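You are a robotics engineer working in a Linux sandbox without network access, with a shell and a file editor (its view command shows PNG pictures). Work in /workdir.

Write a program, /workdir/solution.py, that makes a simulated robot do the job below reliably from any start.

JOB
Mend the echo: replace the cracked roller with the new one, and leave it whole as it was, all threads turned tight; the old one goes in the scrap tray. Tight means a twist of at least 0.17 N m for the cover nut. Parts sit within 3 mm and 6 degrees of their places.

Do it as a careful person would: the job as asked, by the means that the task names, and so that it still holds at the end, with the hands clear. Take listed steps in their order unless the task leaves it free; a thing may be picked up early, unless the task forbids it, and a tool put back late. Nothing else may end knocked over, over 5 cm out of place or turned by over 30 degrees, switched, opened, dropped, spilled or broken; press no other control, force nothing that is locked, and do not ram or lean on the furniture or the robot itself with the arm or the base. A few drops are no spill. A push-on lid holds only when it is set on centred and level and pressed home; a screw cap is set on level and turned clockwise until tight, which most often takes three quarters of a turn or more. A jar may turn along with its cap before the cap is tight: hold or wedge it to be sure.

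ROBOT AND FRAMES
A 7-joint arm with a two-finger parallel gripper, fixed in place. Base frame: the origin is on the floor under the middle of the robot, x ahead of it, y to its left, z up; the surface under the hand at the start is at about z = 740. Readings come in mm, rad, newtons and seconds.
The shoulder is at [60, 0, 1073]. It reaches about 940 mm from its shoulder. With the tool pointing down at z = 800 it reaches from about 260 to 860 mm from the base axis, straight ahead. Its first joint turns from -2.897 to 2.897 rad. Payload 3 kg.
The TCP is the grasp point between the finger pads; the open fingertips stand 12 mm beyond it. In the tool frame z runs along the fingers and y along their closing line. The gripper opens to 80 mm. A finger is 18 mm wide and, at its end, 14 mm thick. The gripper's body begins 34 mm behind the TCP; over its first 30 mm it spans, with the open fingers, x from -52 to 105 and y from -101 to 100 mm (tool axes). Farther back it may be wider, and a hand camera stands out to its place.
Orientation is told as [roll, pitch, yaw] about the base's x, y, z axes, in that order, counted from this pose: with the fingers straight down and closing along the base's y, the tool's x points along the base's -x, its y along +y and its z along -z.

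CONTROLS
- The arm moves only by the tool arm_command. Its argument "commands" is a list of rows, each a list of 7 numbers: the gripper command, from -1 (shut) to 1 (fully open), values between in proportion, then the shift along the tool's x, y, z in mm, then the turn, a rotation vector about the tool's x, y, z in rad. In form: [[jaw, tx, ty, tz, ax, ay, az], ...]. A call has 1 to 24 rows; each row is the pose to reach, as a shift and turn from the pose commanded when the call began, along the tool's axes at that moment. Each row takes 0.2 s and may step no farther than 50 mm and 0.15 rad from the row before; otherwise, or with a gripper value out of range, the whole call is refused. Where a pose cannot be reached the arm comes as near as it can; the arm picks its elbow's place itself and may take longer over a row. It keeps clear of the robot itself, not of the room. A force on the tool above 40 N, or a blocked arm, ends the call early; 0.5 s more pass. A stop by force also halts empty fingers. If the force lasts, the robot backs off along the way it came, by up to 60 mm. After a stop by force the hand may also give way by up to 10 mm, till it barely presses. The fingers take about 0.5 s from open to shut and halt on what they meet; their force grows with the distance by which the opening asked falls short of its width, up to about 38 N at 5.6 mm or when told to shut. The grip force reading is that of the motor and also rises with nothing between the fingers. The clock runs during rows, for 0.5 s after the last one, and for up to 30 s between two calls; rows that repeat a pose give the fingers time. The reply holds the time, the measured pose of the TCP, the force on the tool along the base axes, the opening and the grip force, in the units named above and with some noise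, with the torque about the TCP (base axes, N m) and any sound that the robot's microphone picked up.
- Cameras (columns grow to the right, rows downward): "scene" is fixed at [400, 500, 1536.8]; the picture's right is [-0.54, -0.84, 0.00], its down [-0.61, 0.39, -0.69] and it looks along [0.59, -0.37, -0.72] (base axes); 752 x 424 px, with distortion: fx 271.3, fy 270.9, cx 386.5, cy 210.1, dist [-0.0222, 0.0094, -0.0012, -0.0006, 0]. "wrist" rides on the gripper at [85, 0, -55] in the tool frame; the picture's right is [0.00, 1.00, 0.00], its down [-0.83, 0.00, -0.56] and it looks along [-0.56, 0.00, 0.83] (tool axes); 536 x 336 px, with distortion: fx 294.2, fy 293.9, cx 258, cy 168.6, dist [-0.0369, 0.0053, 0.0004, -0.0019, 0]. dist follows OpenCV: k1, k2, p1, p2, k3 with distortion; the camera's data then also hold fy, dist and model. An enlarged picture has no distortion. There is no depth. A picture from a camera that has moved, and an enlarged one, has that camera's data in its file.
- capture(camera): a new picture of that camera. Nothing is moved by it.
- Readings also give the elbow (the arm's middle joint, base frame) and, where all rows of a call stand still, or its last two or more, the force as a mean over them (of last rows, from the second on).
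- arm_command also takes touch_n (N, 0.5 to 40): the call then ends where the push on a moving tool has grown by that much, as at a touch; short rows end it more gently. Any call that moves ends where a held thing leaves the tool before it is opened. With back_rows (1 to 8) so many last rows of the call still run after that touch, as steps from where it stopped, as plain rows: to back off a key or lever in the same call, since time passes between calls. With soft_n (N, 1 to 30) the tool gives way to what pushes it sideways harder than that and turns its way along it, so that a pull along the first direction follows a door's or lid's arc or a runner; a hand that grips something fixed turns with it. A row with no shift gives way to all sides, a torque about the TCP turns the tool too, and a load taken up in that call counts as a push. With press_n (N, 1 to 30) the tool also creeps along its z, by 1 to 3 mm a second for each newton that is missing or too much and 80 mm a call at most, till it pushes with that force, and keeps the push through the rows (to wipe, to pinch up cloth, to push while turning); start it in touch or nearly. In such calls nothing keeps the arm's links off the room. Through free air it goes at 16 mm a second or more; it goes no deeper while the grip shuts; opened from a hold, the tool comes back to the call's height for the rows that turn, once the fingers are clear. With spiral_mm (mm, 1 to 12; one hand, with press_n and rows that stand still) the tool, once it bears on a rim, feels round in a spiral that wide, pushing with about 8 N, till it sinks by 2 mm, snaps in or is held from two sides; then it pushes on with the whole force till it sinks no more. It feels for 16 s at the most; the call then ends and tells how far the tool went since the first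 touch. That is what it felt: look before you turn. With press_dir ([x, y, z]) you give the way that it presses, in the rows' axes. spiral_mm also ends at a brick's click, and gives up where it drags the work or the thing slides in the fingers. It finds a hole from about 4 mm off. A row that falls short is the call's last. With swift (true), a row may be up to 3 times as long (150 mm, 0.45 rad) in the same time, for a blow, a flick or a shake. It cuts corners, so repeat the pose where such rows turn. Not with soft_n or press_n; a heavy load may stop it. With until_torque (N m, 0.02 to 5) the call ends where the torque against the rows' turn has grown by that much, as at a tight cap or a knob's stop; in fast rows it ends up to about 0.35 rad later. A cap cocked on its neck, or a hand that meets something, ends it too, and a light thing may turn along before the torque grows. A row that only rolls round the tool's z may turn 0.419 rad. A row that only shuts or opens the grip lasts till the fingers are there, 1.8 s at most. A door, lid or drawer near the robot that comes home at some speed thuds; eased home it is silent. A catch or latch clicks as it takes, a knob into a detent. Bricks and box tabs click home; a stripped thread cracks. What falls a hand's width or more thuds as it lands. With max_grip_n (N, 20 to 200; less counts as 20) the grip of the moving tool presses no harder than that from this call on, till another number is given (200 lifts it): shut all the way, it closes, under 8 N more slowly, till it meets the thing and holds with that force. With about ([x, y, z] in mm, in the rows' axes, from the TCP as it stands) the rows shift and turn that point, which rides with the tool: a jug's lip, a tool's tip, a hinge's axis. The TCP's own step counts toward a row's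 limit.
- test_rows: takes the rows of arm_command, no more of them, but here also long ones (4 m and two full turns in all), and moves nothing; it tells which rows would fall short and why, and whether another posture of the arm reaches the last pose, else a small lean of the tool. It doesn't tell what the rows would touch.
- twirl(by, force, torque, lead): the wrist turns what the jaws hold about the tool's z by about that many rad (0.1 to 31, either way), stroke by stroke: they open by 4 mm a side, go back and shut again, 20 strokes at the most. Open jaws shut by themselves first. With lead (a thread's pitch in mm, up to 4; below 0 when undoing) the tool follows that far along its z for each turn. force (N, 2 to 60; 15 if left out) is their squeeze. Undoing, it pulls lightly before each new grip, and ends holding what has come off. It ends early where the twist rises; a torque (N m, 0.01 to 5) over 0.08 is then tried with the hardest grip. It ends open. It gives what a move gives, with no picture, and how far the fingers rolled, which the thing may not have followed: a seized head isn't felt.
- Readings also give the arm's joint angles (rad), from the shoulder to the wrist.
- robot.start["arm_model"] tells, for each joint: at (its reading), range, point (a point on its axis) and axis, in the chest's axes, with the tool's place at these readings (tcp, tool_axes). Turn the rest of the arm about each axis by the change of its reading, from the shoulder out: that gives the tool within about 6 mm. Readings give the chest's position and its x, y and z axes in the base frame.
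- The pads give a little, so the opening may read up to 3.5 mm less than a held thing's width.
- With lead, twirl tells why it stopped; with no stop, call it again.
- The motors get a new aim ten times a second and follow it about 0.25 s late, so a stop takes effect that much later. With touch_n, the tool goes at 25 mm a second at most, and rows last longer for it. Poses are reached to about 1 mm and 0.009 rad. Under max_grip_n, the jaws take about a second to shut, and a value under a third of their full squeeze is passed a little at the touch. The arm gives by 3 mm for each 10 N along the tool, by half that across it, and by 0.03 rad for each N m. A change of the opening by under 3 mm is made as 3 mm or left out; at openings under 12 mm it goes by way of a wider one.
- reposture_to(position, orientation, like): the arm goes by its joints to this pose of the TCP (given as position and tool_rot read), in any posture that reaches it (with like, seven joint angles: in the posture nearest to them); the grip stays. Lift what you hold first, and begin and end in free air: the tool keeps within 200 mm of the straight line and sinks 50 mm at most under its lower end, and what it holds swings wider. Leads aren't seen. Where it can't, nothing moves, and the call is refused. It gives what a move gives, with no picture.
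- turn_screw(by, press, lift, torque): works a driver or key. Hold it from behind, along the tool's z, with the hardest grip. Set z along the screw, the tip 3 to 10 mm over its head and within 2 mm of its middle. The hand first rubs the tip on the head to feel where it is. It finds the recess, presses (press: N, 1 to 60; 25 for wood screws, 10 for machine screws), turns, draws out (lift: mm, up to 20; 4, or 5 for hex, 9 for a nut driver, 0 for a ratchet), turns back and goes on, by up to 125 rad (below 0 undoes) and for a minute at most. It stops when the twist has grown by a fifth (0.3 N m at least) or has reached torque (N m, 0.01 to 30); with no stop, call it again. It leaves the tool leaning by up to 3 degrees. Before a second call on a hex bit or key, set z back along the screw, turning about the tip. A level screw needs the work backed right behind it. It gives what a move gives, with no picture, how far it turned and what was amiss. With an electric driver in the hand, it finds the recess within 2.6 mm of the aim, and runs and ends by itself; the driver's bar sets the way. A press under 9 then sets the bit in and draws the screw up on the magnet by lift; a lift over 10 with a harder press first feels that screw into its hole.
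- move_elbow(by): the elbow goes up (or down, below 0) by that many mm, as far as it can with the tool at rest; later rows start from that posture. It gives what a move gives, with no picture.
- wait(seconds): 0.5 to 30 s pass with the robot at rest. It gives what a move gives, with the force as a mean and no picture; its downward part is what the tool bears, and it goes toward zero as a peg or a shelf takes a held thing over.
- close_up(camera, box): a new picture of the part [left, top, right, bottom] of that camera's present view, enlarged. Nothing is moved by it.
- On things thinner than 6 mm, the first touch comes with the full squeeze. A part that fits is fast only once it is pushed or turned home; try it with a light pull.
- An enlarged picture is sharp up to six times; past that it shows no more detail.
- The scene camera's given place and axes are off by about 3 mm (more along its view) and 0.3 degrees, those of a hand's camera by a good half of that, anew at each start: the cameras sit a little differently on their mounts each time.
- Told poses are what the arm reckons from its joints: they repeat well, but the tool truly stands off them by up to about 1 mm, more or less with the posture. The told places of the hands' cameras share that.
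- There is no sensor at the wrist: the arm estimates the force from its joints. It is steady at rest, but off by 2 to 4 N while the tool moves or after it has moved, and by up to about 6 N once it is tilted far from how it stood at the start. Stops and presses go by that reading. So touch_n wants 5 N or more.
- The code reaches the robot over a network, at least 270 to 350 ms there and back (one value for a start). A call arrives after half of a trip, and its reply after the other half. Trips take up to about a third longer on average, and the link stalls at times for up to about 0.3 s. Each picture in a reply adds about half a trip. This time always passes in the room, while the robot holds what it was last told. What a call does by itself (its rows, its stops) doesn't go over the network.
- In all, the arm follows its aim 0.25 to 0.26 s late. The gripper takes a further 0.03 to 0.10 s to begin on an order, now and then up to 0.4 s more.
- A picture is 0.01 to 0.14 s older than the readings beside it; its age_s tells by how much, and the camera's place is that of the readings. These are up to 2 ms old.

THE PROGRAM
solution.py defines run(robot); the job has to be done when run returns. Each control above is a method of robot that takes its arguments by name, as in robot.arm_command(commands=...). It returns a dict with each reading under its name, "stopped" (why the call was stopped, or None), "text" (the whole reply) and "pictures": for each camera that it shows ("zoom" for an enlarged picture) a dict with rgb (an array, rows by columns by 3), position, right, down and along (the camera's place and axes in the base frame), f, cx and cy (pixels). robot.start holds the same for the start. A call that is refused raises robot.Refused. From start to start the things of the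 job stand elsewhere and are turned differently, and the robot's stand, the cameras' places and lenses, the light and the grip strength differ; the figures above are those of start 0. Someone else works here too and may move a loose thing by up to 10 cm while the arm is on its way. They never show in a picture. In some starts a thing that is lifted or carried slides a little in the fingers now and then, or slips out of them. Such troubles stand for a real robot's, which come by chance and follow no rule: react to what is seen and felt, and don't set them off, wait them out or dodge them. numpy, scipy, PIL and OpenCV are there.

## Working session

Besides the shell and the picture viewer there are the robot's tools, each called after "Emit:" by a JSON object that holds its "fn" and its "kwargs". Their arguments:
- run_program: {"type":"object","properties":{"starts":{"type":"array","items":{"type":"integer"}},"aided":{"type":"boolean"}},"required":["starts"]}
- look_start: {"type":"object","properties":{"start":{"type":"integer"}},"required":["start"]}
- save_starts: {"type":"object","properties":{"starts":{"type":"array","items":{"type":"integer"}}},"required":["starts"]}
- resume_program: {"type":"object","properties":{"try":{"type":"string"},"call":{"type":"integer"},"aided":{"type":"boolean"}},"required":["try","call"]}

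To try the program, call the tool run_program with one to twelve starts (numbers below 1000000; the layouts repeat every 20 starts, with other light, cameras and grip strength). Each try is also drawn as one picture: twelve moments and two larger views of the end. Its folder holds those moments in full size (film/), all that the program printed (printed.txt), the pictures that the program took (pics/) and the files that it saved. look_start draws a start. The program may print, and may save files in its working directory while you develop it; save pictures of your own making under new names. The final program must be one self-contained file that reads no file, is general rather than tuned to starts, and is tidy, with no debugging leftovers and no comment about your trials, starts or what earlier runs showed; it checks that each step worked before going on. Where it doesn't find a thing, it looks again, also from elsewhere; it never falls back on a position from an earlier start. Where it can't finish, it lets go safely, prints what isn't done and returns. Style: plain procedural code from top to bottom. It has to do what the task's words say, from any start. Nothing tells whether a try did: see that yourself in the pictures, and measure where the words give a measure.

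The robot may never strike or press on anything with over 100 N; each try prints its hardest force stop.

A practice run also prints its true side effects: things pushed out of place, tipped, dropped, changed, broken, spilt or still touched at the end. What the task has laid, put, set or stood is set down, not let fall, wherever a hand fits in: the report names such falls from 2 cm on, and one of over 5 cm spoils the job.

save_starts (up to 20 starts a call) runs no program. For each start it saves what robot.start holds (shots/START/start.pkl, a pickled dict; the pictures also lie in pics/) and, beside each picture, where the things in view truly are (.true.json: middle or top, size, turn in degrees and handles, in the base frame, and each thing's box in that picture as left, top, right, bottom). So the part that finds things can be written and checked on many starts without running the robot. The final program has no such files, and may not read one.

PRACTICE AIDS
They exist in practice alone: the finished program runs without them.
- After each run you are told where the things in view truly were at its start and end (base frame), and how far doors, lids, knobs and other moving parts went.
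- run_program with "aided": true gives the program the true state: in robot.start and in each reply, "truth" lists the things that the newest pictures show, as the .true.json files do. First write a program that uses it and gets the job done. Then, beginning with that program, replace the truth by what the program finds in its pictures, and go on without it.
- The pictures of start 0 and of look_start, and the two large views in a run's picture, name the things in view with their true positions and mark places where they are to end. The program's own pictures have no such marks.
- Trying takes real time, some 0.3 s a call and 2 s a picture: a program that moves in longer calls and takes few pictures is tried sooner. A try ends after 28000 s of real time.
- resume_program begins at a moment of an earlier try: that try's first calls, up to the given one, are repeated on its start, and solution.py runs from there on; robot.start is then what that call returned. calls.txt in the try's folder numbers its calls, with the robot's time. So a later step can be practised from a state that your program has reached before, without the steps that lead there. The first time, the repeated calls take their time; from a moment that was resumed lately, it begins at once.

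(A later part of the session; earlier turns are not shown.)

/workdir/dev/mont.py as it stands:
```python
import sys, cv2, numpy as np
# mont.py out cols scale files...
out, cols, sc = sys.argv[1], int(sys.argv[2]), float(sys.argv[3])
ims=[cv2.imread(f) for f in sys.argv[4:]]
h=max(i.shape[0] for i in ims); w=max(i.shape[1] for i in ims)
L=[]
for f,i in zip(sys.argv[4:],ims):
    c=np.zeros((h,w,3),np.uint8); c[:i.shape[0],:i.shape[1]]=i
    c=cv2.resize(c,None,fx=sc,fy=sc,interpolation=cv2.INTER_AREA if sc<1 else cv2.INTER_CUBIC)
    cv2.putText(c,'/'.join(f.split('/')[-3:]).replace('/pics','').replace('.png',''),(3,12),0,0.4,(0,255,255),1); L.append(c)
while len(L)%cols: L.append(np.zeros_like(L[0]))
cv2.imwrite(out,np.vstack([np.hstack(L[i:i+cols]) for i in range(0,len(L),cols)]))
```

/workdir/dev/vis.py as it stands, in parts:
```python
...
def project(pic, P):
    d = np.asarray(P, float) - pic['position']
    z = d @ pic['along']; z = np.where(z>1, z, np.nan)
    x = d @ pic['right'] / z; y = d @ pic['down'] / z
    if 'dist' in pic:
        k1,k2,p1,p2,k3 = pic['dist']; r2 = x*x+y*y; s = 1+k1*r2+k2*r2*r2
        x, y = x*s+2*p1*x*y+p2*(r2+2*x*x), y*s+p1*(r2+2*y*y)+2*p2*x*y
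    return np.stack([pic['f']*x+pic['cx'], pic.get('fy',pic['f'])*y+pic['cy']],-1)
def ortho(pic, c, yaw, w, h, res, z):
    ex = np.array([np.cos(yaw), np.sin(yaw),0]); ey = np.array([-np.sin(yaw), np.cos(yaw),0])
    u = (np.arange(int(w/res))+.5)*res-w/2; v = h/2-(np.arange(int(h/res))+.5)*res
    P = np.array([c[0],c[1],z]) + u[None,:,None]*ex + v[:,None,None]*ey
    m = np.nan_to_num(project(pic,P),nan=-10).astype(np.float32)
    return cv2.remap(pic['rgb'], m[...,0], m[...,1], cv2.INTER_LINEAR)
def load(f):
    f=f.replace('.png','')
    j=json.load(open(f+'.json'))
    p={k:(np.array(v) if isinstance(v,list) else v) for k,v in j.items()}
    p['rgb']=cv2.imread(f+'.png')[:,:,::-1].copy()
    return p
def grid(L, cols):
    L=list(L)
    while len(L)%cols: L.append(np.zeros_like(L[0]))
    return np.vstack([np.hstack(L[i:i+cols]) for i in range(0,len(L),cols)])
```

View /workdir/pics/a.png

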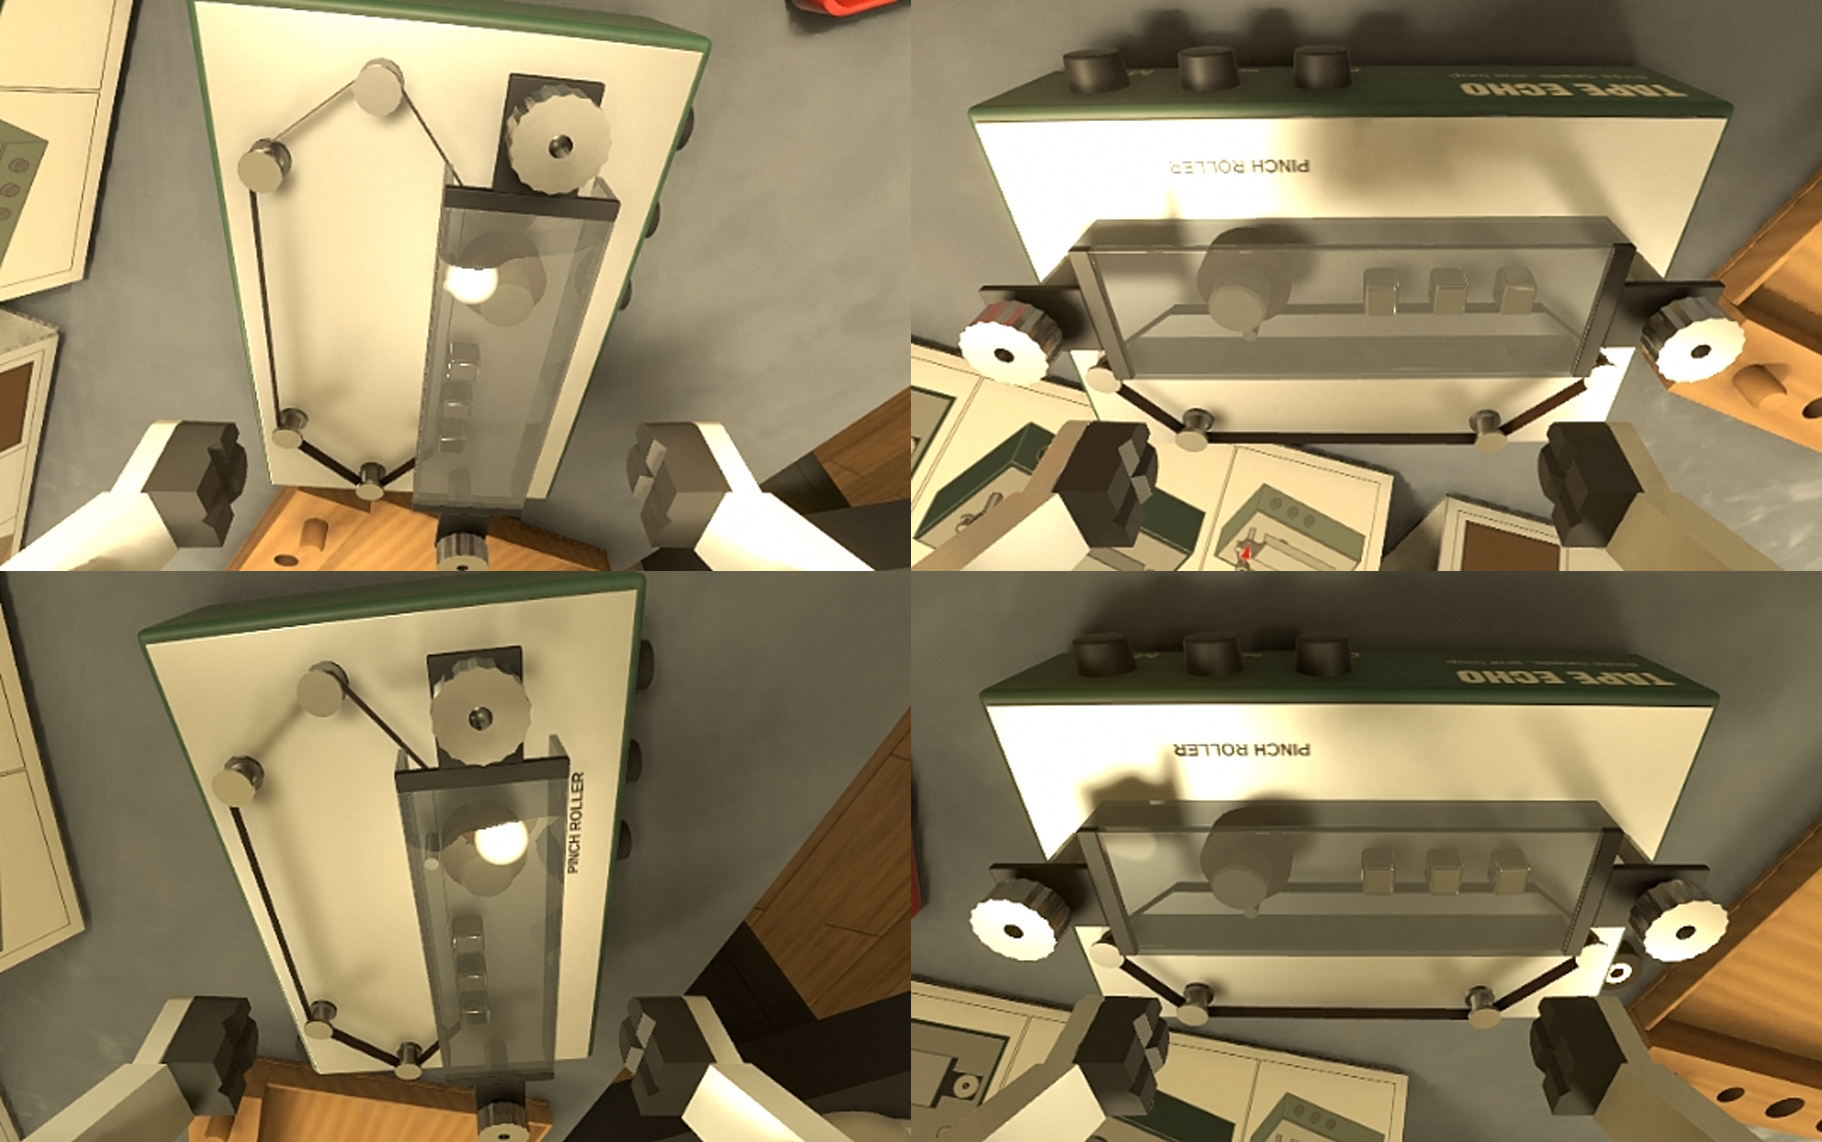

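```bash
cd /workdir; cat > dev/bundle.py <<'E'
import sys; sys.path.insert(0,'dev')
from vis import *
from scipy.optimize import least_squares
from scipy.spatial.transform import Rotation as Rot
from scipy.ndimage import map_coordinates, gaussian_filter1d
def corr(pic,m):
    A=np.array([pic['right'],pic['down'],pic['along']]).T
    B=A@Rot.from_rotvec(m[3:6]/200).as_matrix()
    q=dict(pic); q['position']=np.array(pic['position'])+A@m[:3]; q['right'],q['down'],q['along']=B.T
    return q
def toworld(e,P):
    c,s=np.cos(e[2]),np.sin(e[2])
    return np.stack([e[0]+c*P[:,0]-s*P[:,1],e[1]+s*P[:,0]+c*P[:,1],P[:,2]],1)
def outline():
    U=[];N=[]
    for t in np.linspace(-.95,.95,60):
        U+= [(t,1),(t,-1)]; N+=[(0,1),(0,-1)]
    for t in np.linspace(-.93,.93,40):
        U+= [(1,t),(-1,t)]; N+=[(1,0),(-1,0)]
    return np.array(U),np.array(N,float)
U,N=outline()
def pts(dim): return np.c_[U[:,0]*dim[0],U[:,1]*dim[1],np.full(len(U),dim[2])]
def measure(pic,e,dim,k):
    P=pts(dim); u=project(pic,toworld(e,P)); T=np.c_[-N[:,1],N[:,0],np.zeros(len(N))]
    t=project(pic,toworld(e,P+T))-u; o=project(pic,toworld(e,P+np.c_[N,np.zeros(len(N))]))-u
    n=np.c_[-t[:,1],t[:,0]]/np.linalg.norm(t,axis=1)[:,None]; n*=np.sign((n*o).sum(1))[:,None]
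    h,w=pic['rgb'].shape[:2]
    ok=(u[:,0]>k+3)&(u[:,0]<w-k-4)&(u[:,1]>k+3)&(u[:,1]<h-k-4)
    i=np.nonzero(ok)[0]; s=np.arange(-k-2,k+2.01,.25)
    G=pic['rgb'][...,0].astype(np.float32)
    prof=0
    for a in (-1,0,1):
        X=u[i,None,:]+s[None,:,None]*n[i,None,:]+a*np.c_[-n[i,1],n[i,0]][:,None,:]
        prof=prof+map_coordinates(G,[X[...,1],X[...,0]],order=1,mode='nearest')/3
    d=-gaussian_filter1d(prof,3,axis=1,order=1)*4
    j=np.argmax(d[:,8:-8],1)+8; r=np.arange(len(i))
    a,b,c=d[r,j-1],d[r,j],d[r,j+1]
    off=s[j]+.25*.5*(a-c)/np.minimum(a-2*b+c,-1e-6)
    good=(b>12)&(j>8)&(j<len(s)-9)
    return i[good],(u[i]+off[:,None]*n[i])[good],n[i][good]
def fit(pics,e0,dim,free=False):
    x=np.r_[e0,np.zeros(6),0,dim]
    for k in (7,3,2):
        M=[measure(corr(p,x[3:9]),x[:3],x[10:],k) for p in pics]
        def res(x):
            P=toworld(x[:3],pts(x[10:]))
            r=[((project(corr(p,x[3:9]),P[i])-u)*n).sum(1)+x[9] for p,(i,u,n) in zip(pics,M)]
            return np.concatenate(r+[x[3:6]/3,x[6:9]/1.,(x[10:]-dim)*(np.array([.1,.1,.1]) if free else 100)])
        o=least_squares(res,x,loss='cauchy',f_scale=.3 if k<7 else 1,x_scale=[1,1,.01]+[1]*10); x=o.x
    return x,o.fun,M
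if __name__=='__main__':
  np.set_printoptions(precision=2,suppress=True,linewidth=200)
  for s in (20,22,23,24,26,27,29,30,32,35,37,39):
    d=pickle.load(open(f'runs/015_start{s}/data.pkl','rb'))
    t=[t for t in d['start']['truth'] if t['name']=='tape echo'][0]
    y=np.radians(t['yaw']); e0=np.array([t['centre'][0]-5.5*np.sin(y),t['centre'][1]+5.5*np.cos(y),y])
    pics=[e['pic'] for e in d['log'][3:]]
    x,f,M=fit(pics,e0,np.array([117,77,802.]),True)
    print(s,x[:2]-e0[:2],round(np.degrees(x[2]-y),2),x[3:9],x[9:],len(f),np.median(abs(f)).round(3))
E
python3 dev/bundle.py
```

```text
20 [-0.85 -0.82] 0.36 [-0.17  0.35  3.66 -0.23  0.49  0.41] [  0.34 115.14  75.28 800.26] 783 0.157
22 [-1.2   0.12] 0.39 [-1.56 -0.67 -0.68 -0.25  1.58 -1.51] [  0.02 116.06  75.94 799.16] 747 0.115
23 [-0.31  0.62] 0.32 [ 0.56 -0.12  1.84  0.29 -0.69  1.22] [ -0.18 116.16  76.05 800.46] 761 0.118
24 [-0.03  0.34] 0.28 [ 1.01  3.93  0.18 -0.02  0.05 -0.67] [ -0.06 116.13  76.   806.53] 767 0.117
26 [-1.11 -0.91] 0.35 [-0.47 -2.66  0.36 -0.17 -0.11 -2.  ] [ -0.49 116.96  76.79 800.3 ] 780 0.144
27 [-0.58  0.24] 1.02 [-1.45  1.77  0.05 -0.05  1.79 -2.73] [  0.32 116.04  75.88 803.53] 764 0.141
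29 [-0.33  0.55] 0.91 [-2.05 -0.46 -0.02  0.02  1.21 -0.37] [ -0.2  116.32  76.22 801.18] 773 0.118
30 [-0.47  0.25] -0.02 [ 0.31  0.11 -5.56  0.08 -0.16 -0.33] [  0.07 115.82  75.88 804.  ] 803 0.151
32 [-0.13  0.12] 0.41 [-0.46 -0.3  -0.23  0.41  2.88 -1.17] [  0.1  115.96  75.97 802.63] 731 0.115
35 [-0.27 -0.09] 0.61 [-1.72  0.1   3.82  0.17  2.08 -2.27] [  0.78 115.13  75.12 801.68] 721 0.114
37 [0.68 0.58] 0.36 [-0.28  0.28  3.15 -0.7   0.45 -0.13] [  0.45 116.02  75.89 803.07] 755 0.126
39 [-0.01  0.04] -0.0 [-0.9   1.1   0.05 -1.14  0.65 -0.86] [  0.03 115.78  75.74 802.07] 696 0.118
```

```bash
cd /workdir; cat > dev/b2.py <<'E'
from bundle import *
np.set_printoptions(precision=2,suppress=True,linewidth=200)
D=np.array([116,76,802.])
def single(pic,e0,b):
    x=np.array(e0)
    for k in (4,2):
        i,u,n=measure(pic,x,D,k)
        x=least_squares(lambda x:((project(pic,toworld(x,pts(D))[i])-u)*n).sum(1)+b,x,loss='cauchy',f_scale=.3,x_scale=[1,1,.01]).x
    return x
for s in (20,22,23,24,26,27,29,30,32,35,37,39):
    d=pickle.load(open(f'runs/015_start{s}/data.pkl','rb'))
    t=[t for t in d['start']['truth'] if t['name']=='tape echo'][0]
    y=np.radians(t['yaw']); e0=np.array([t['centre'][0]-5.5*np.sin(y),t['centre'][1]+5.5*np.cos(y),y])
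    pics=[e['pic'] for e in d['log']]
    x,f,M=fit(pics,e0,D)
    print(s,x[:2]-e0[:2],round(np.degrees(x[2]-y),2),x[3:9],x[9:10],len(f),np.median(abs(f)).round(3))
    print('    ',*[ (single(corr(p,x[3:9]),x[:3],x[9])-x[:3])*[1,1,57.3] for p in pics])
E
cd dev && sed -i "s#runs/015#../runs/015#" b2.py && python3 b2.py
```

```text
20 [-0.79 -0.82] 0.63 [-0.36  1.34  0.98 -0.12  0.68 -0.59] [0.08] 1211 0.175
     [-0.21  0.31 -0.12] [ 0.16 -0.2  -0.14] [-0.01  0.05 -0.  ] [ 0.16 -0.15  0.02] [-0.14  0.03 -0.05] [-0.01  0.15  0.09] [-0.01  0.07 -0.01] [0.04 0.   0.06]
22 [-1.19  0.13] -0.14 [-0.49  0.49 -3.54 -0.69  0.69  0.03] [0.26] 1235 0.13
     [-0.13  0.04  0.  ] [-0.14 -0.09 -0.02] [ 0.01 -0.01 -0.06] [0.12 0.19 0.01] [ 0.22 -0.15 -0.02] [ 0.06 -0.01  0.02] [-0.09  0.06 -0.02] [-0.15  0.08  0.05]
23 [-0.32  0.63] 0.43 [ 0.3   0.48  0.69  0.   -0.47  0.91] [-0.] 1288 0.123
     [-0.08  0.16  0.05] [-0.05 -0.07  0.04] [ 0.09 -0.07 -0.07] [0.11 0.24 0.01] [-0.02 -0.04  0.  ] [0.14 0.07 0.04] [ 0.03  0.02 -0.06] [-0.01  0.01  0.01]
24 [-0.03  0.31] 0.15 [ 1.53  1.16  3.96 -0.29 -0.4  -0.35] [0.11] 1292 0.113
     [0.11 0.07 0.01] [-0.21 -0.11  0.05] [ 0.07  0.02 -0.02] [0.18 0.26 0.06] [ 0.06  0.03 -0.08] [ 0.04 -0.03  0.06] [ 0.12  0.05 -0.06] [0.02 0.12 0.05]
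26 [-1.11 -0.91] -0.1 [-0.25  1.19 -3.43  0.03 -0.32 -0.38] [-0.08] 1256 0.189
     [-0.66  2.77 -0.14] [ 0.42  0.11 -0.13] [ 2.25 -0.62  0.14] [2.14 1.34 0.04] [-0.55 -1.7   0.05] [3.16 1.55 0.  ] [ 0.6   1.72 -0.06] [3.38 1.23 0.01]
27 [-0.58  0.24] 0.19 [ 0.13  0.74  1.58 -0.15  0.43 -0.23] [0.1] 1212 0.131
     [ 0.02 -0.11 -0.02] [-0.   -0.02 -0.01] [-0.01 -0.14 -0.07] [-0.08  0.12  0.02] [ 0.11 -0.1   0.05] [-0.02 -0.03  0.02] [-0.04 -0.09 -0.07] [-0.14  0.23  0.02]
29 [-0.3   0.54] 0.43 [-0.62 -0.16 -0.44 -0.22  0.02  0.9 ] [0.06] 1308 0.145
     [ 0.53 -0.33 -0.04] [-0.22 -0.03  0.03] [ 0.21 -0.11 -0.03] [0.26 0.05 0.05] [ 0.    0.02 -0.05] [0.04 0.04 0.06] [ 0.01 -0.   -0.05] [-0.19  0.07  0.08]
30 [-0.54  0.25] 0.05 [-0.53 -1.19 -4.2  -0.09  0.54 -0.29] [-0.01] 1352 0.138
     [-0.11 -0.05  0.01] [ 0.04 -0.17 -0.01] [-0.09  0.05 -0.02] [-0.19  0.12 -0.  ] [ 0.11  0.01 -0.03] [-0.3   0.05  0.03] [0.05 0.   0.  ] [0.04 0.11 0.02]
32 [-0.14  0.13] 0.17 [-0.17 -0.41  0.39  0.66  2.66 -0.4 ] [-0.01] 1114 0.151
     [-0.26  0.13 -0.18] [ 0.14 -0.21 -0.17] [ 0.3   0.08 -0.15] [-0.09  0.05  0.04] [ 0.    0.04 -0.01] [-0.05  0.03  0.07] [ 0.07 -0.04 -0.04] [-0.16  0.05  0.08]
35 [-0.24 -0.1 ] -0.03 [-0.59  0.21  2.69  0.3   1.09 -0.39] [0.16] 1245 0.133
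     [ 0.19 -0.09 -0.07] [ 0.12 -0.06 -0.04] [ 0.31 -0.13 -0.07] [-0.01 -0.11  0.06] [-0.01 -0.01 -0.01] [-0.18  0.21  0.07] [ 0.09 -0.01 -0.02] [-0.04  0.16  0.03]
37 [0.65 0.47] 0.13 [-0.27 -0.25  4.62 -0.61  0.51  0.67] [0.15] 1237 0.162
     [-0.19  0.04 -0.14] [ 0.34 -0.02 -0.12] [ 0.25  0.07 -0.04] [-0.15 -0.08  0.03] [-0.01  0.04  0.03] [0.   0.19 0.02] [-0.22  0.11 -0.18] [-0.31  0.01  0.06]
39 [0.02 0.01] -0.28 [ 0.01  0.99 -0.35 -1.22 -0.13 -0.19] [0.07] 965 0.133
     [0.35 0.37 0.07] [-0.12 -0.1   0.  ] [ 0.15  0.16 -0.1 ] [ 0.22 -0.03  0.03] [ 0.   -0.07 -0.06] [-0.    0.19 -0.  ] [ 0.02  0.05 -0.05] [0.1  0.11 0.03]
```

```bash
cd /workdir; cat > dev/show1.py <<'E'
import sys; sys.path.insert(0,'dev')
from vis import *
L=[]
for s in (20,22,23,24,26,27,29,30,32,35,37,39):
    d=pickle.load(open(f'runs/015_start{s}/data.pkl','rb'))
    im=d['log'][1]['pic']['rgb'].astype(np.float32)
    im=cv2.GaussianBlur(im,(0,0),1.2)
    a=np.log((im[...,0]+5)/(im[...,2]+5)); b=np.log((im[...,1]+5)**2/((im[...,2]+5)*(im[...,0]+5)))/2
    L+= [d['log'][1]['pic']['rgb'], cv2.applyColorMap(np.clip(a*255/.9,0,255).astype(np.uint8),cv2.COLORMAP_TURBO)[:,:,::-1]]
L=[cv2.resize(i,None,fx=.6,fy=.6,interpolation=cv2.INTER_AREA) for i in L]
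cv2.imwrite('pics/a.png',grid(L,6)[:,:,::-1])
E
python3 dev/show1.py
```

```text
(no output)
```

View /workdir/pics/a.png

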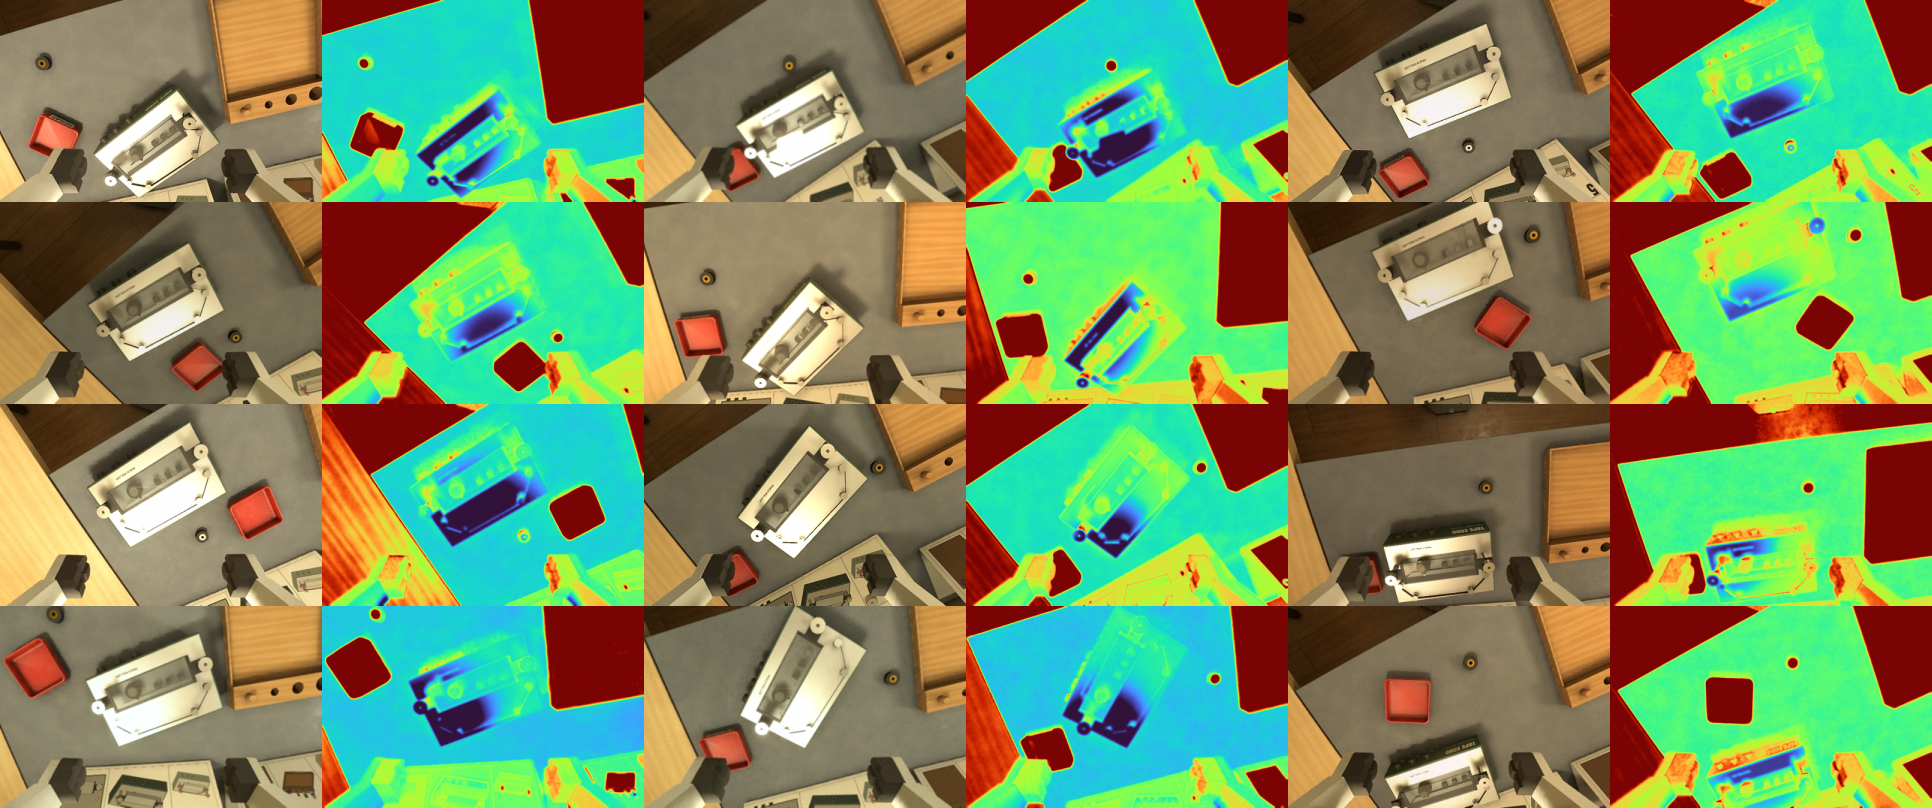

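```bash
cd /workdir; ls runs/00[2-9]_start*/pics/*zoom.png runs/01[0-4]_start*/pics/*zoom.png; python3 dev/mont.py pics/a.png 6 0.58 $(ls runs/00[2-9]_start*/pics/*zoom.png runs/01[0-4]_start*/pics/*zoom.png)
```

```text
runs/002_start1/pics/001_zoom.png
runs/002_start1/pics/004_zoom.png
runs/002_start1/pics/005_zoom.png
runs/002_start1/pics/009_zoom.png
runs/002_start1/pics/010_zoom.png
runs/002_start1/pics/013_zoom.png
runs/002_start1/pics/014_zoom.png
runs/003_start1/pics/002_zoom.png
runs/003_start1/pics/003_zoom.png
runs/003_start1/pics/004_zoom.png
runs/003_start1/pics/005_zoom.png
runs/003_start1/pics/006_zoom.png
runs/003_start1/pics/007_zoom.png
runs/003_start1/pics/011_zoom.png
runs/003_start1/pics/012_zoom.png
runs/003_start1/pics/016_zoom.png
runs/003_start1/pics/017_zoom.png
runs/004_start8/pics/020_zoom.png
runs/004_start8/pics/041_zoom.png
runs/006_start8/pics/019_zoom.png
runs/006_start8/pics/044_zoom.png
runs/007_start8/pics/072_zoom.png
runs/007_start8/pics/073_zoom.png
runs/007_start8/pics/076_zoom.png
runs/007_start8/pics/094_zoom.png
runs/007_start8/pics/096_zoom.png
runs/008_start8/pics/073_zoom.png
runs/008_start8/pics/074_zoom.png
runs/008_start8/pics/077_zoom.png
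runs/008_start8/pics/095_zoom.png
runs/008_start8/pics/097_zoom.png
runs/009_start8/pics/098_zoom.png
runs/009_start8/pics/108_zoom.png
runs/009_start8/pics/117_zoom.png
runs/009_start8/pics/130_zoom.png
runs/009_start8/pics/135_zoom.pngls: cannot access 'runs/01[0-4]_start*/pics/*zoom.png': No such file or directory
ls: cannot access 'runs/01[0-4]_start*/pics/*zoom.png': No such file or directory
```

View /workdir/pics/a.png

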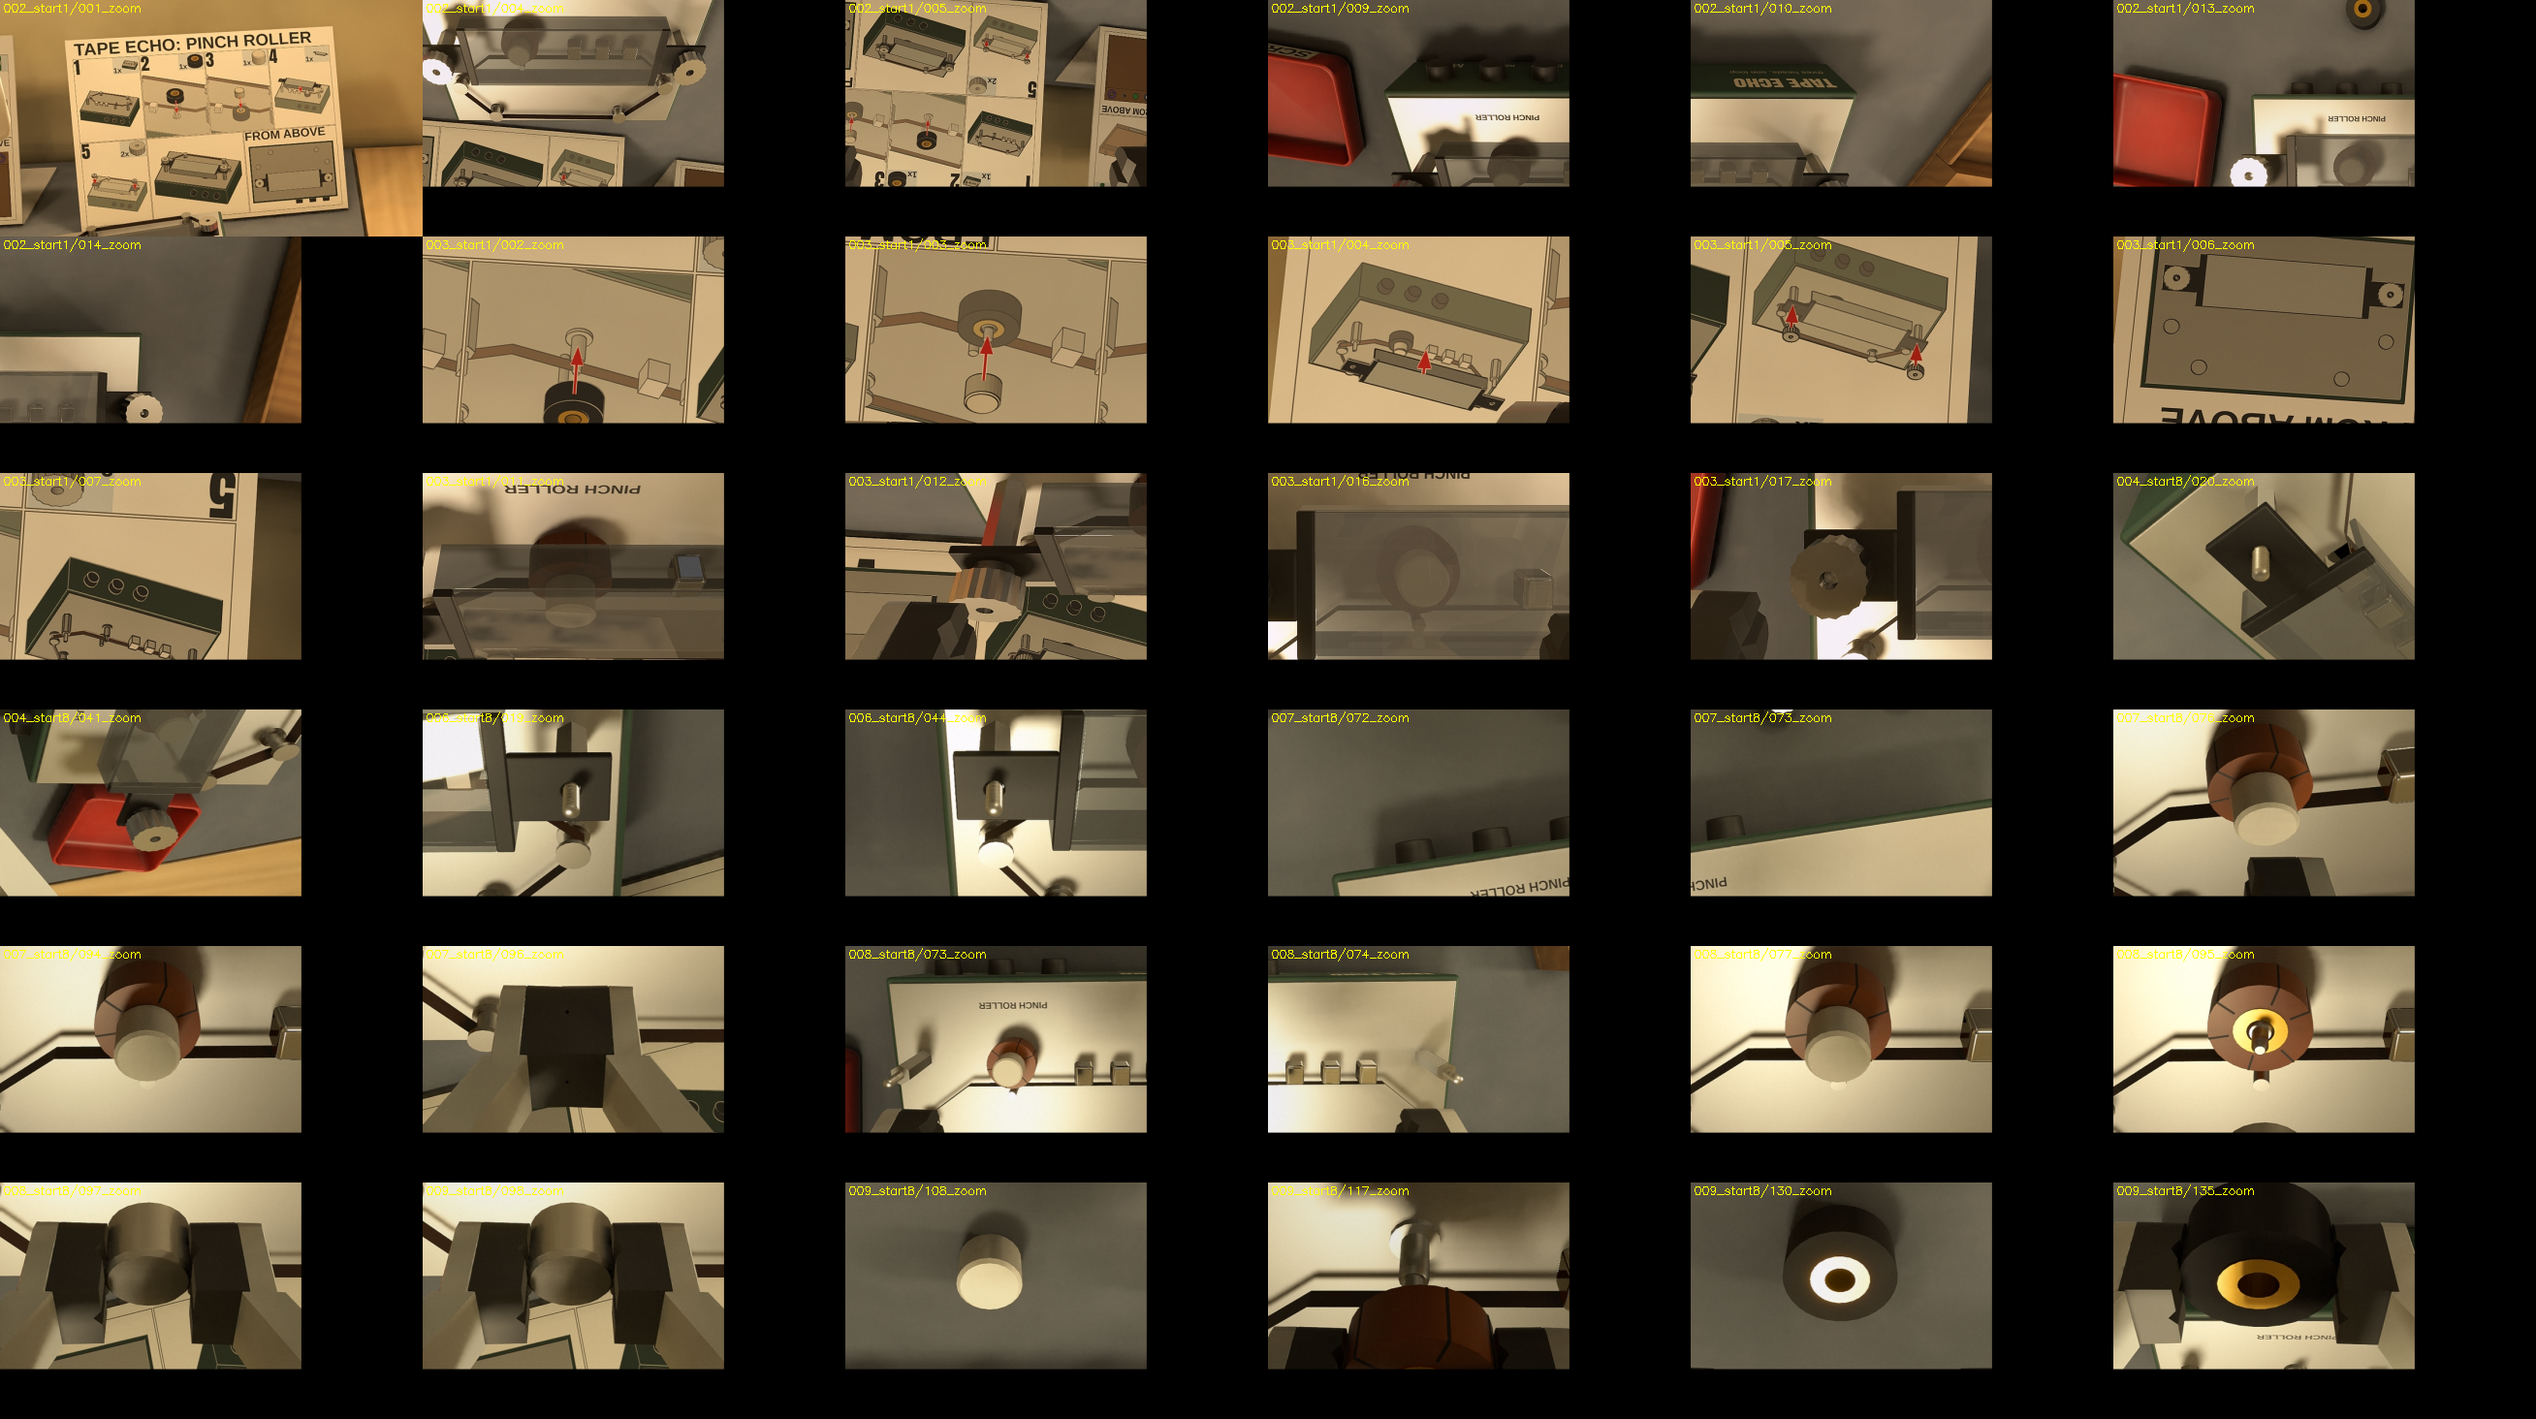

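```bash
cd /workdir/dev; cat > b3.py <<'E'
from bundle import *
D=np.array([116,76,802.])
s=30
d=pickle.load(open(f'../runs/015_start{s}/data.pkl','rb'))
t=[t for t in d['start']['truth'] if t['name']=='tape echo'][0]
y=np.radians(t['yaw']); e0=np.array([t['centre'][0]-5.5*np.sin(y),t['centre'][1]+5.5*np.cos(y),y])
pics=[e['pic'] for e in d['log']]
x,f,M=fit(pics,e0,D)
L=[]
for k,z in ((4,836),(6,836),(4,851),(6,851),(4,820),(6,820)):
    im=ortho(corr(pics[k],x[3:9]),x[:2],x[2],250,150,.25,z)
    im=(255*(im/255.)**.7).astype(np.uint8)
    for gx in range(-120,121,10):
        X=int((gx+125)*4); im[::6,X]=(0,255,255) if gx%50 else (255,0,0)
    for gy in range(-70,71,10):
        Y=int((75-gy)*4); im[Y,::6]=(0,255,255) if gy%50 else (255,0,0)
    L.append(im)
cv2.imwrite('../pics/a.png',grid(L,2)[:,:,::-1])
E
python3 b3.py
```

```text
(no output)
```

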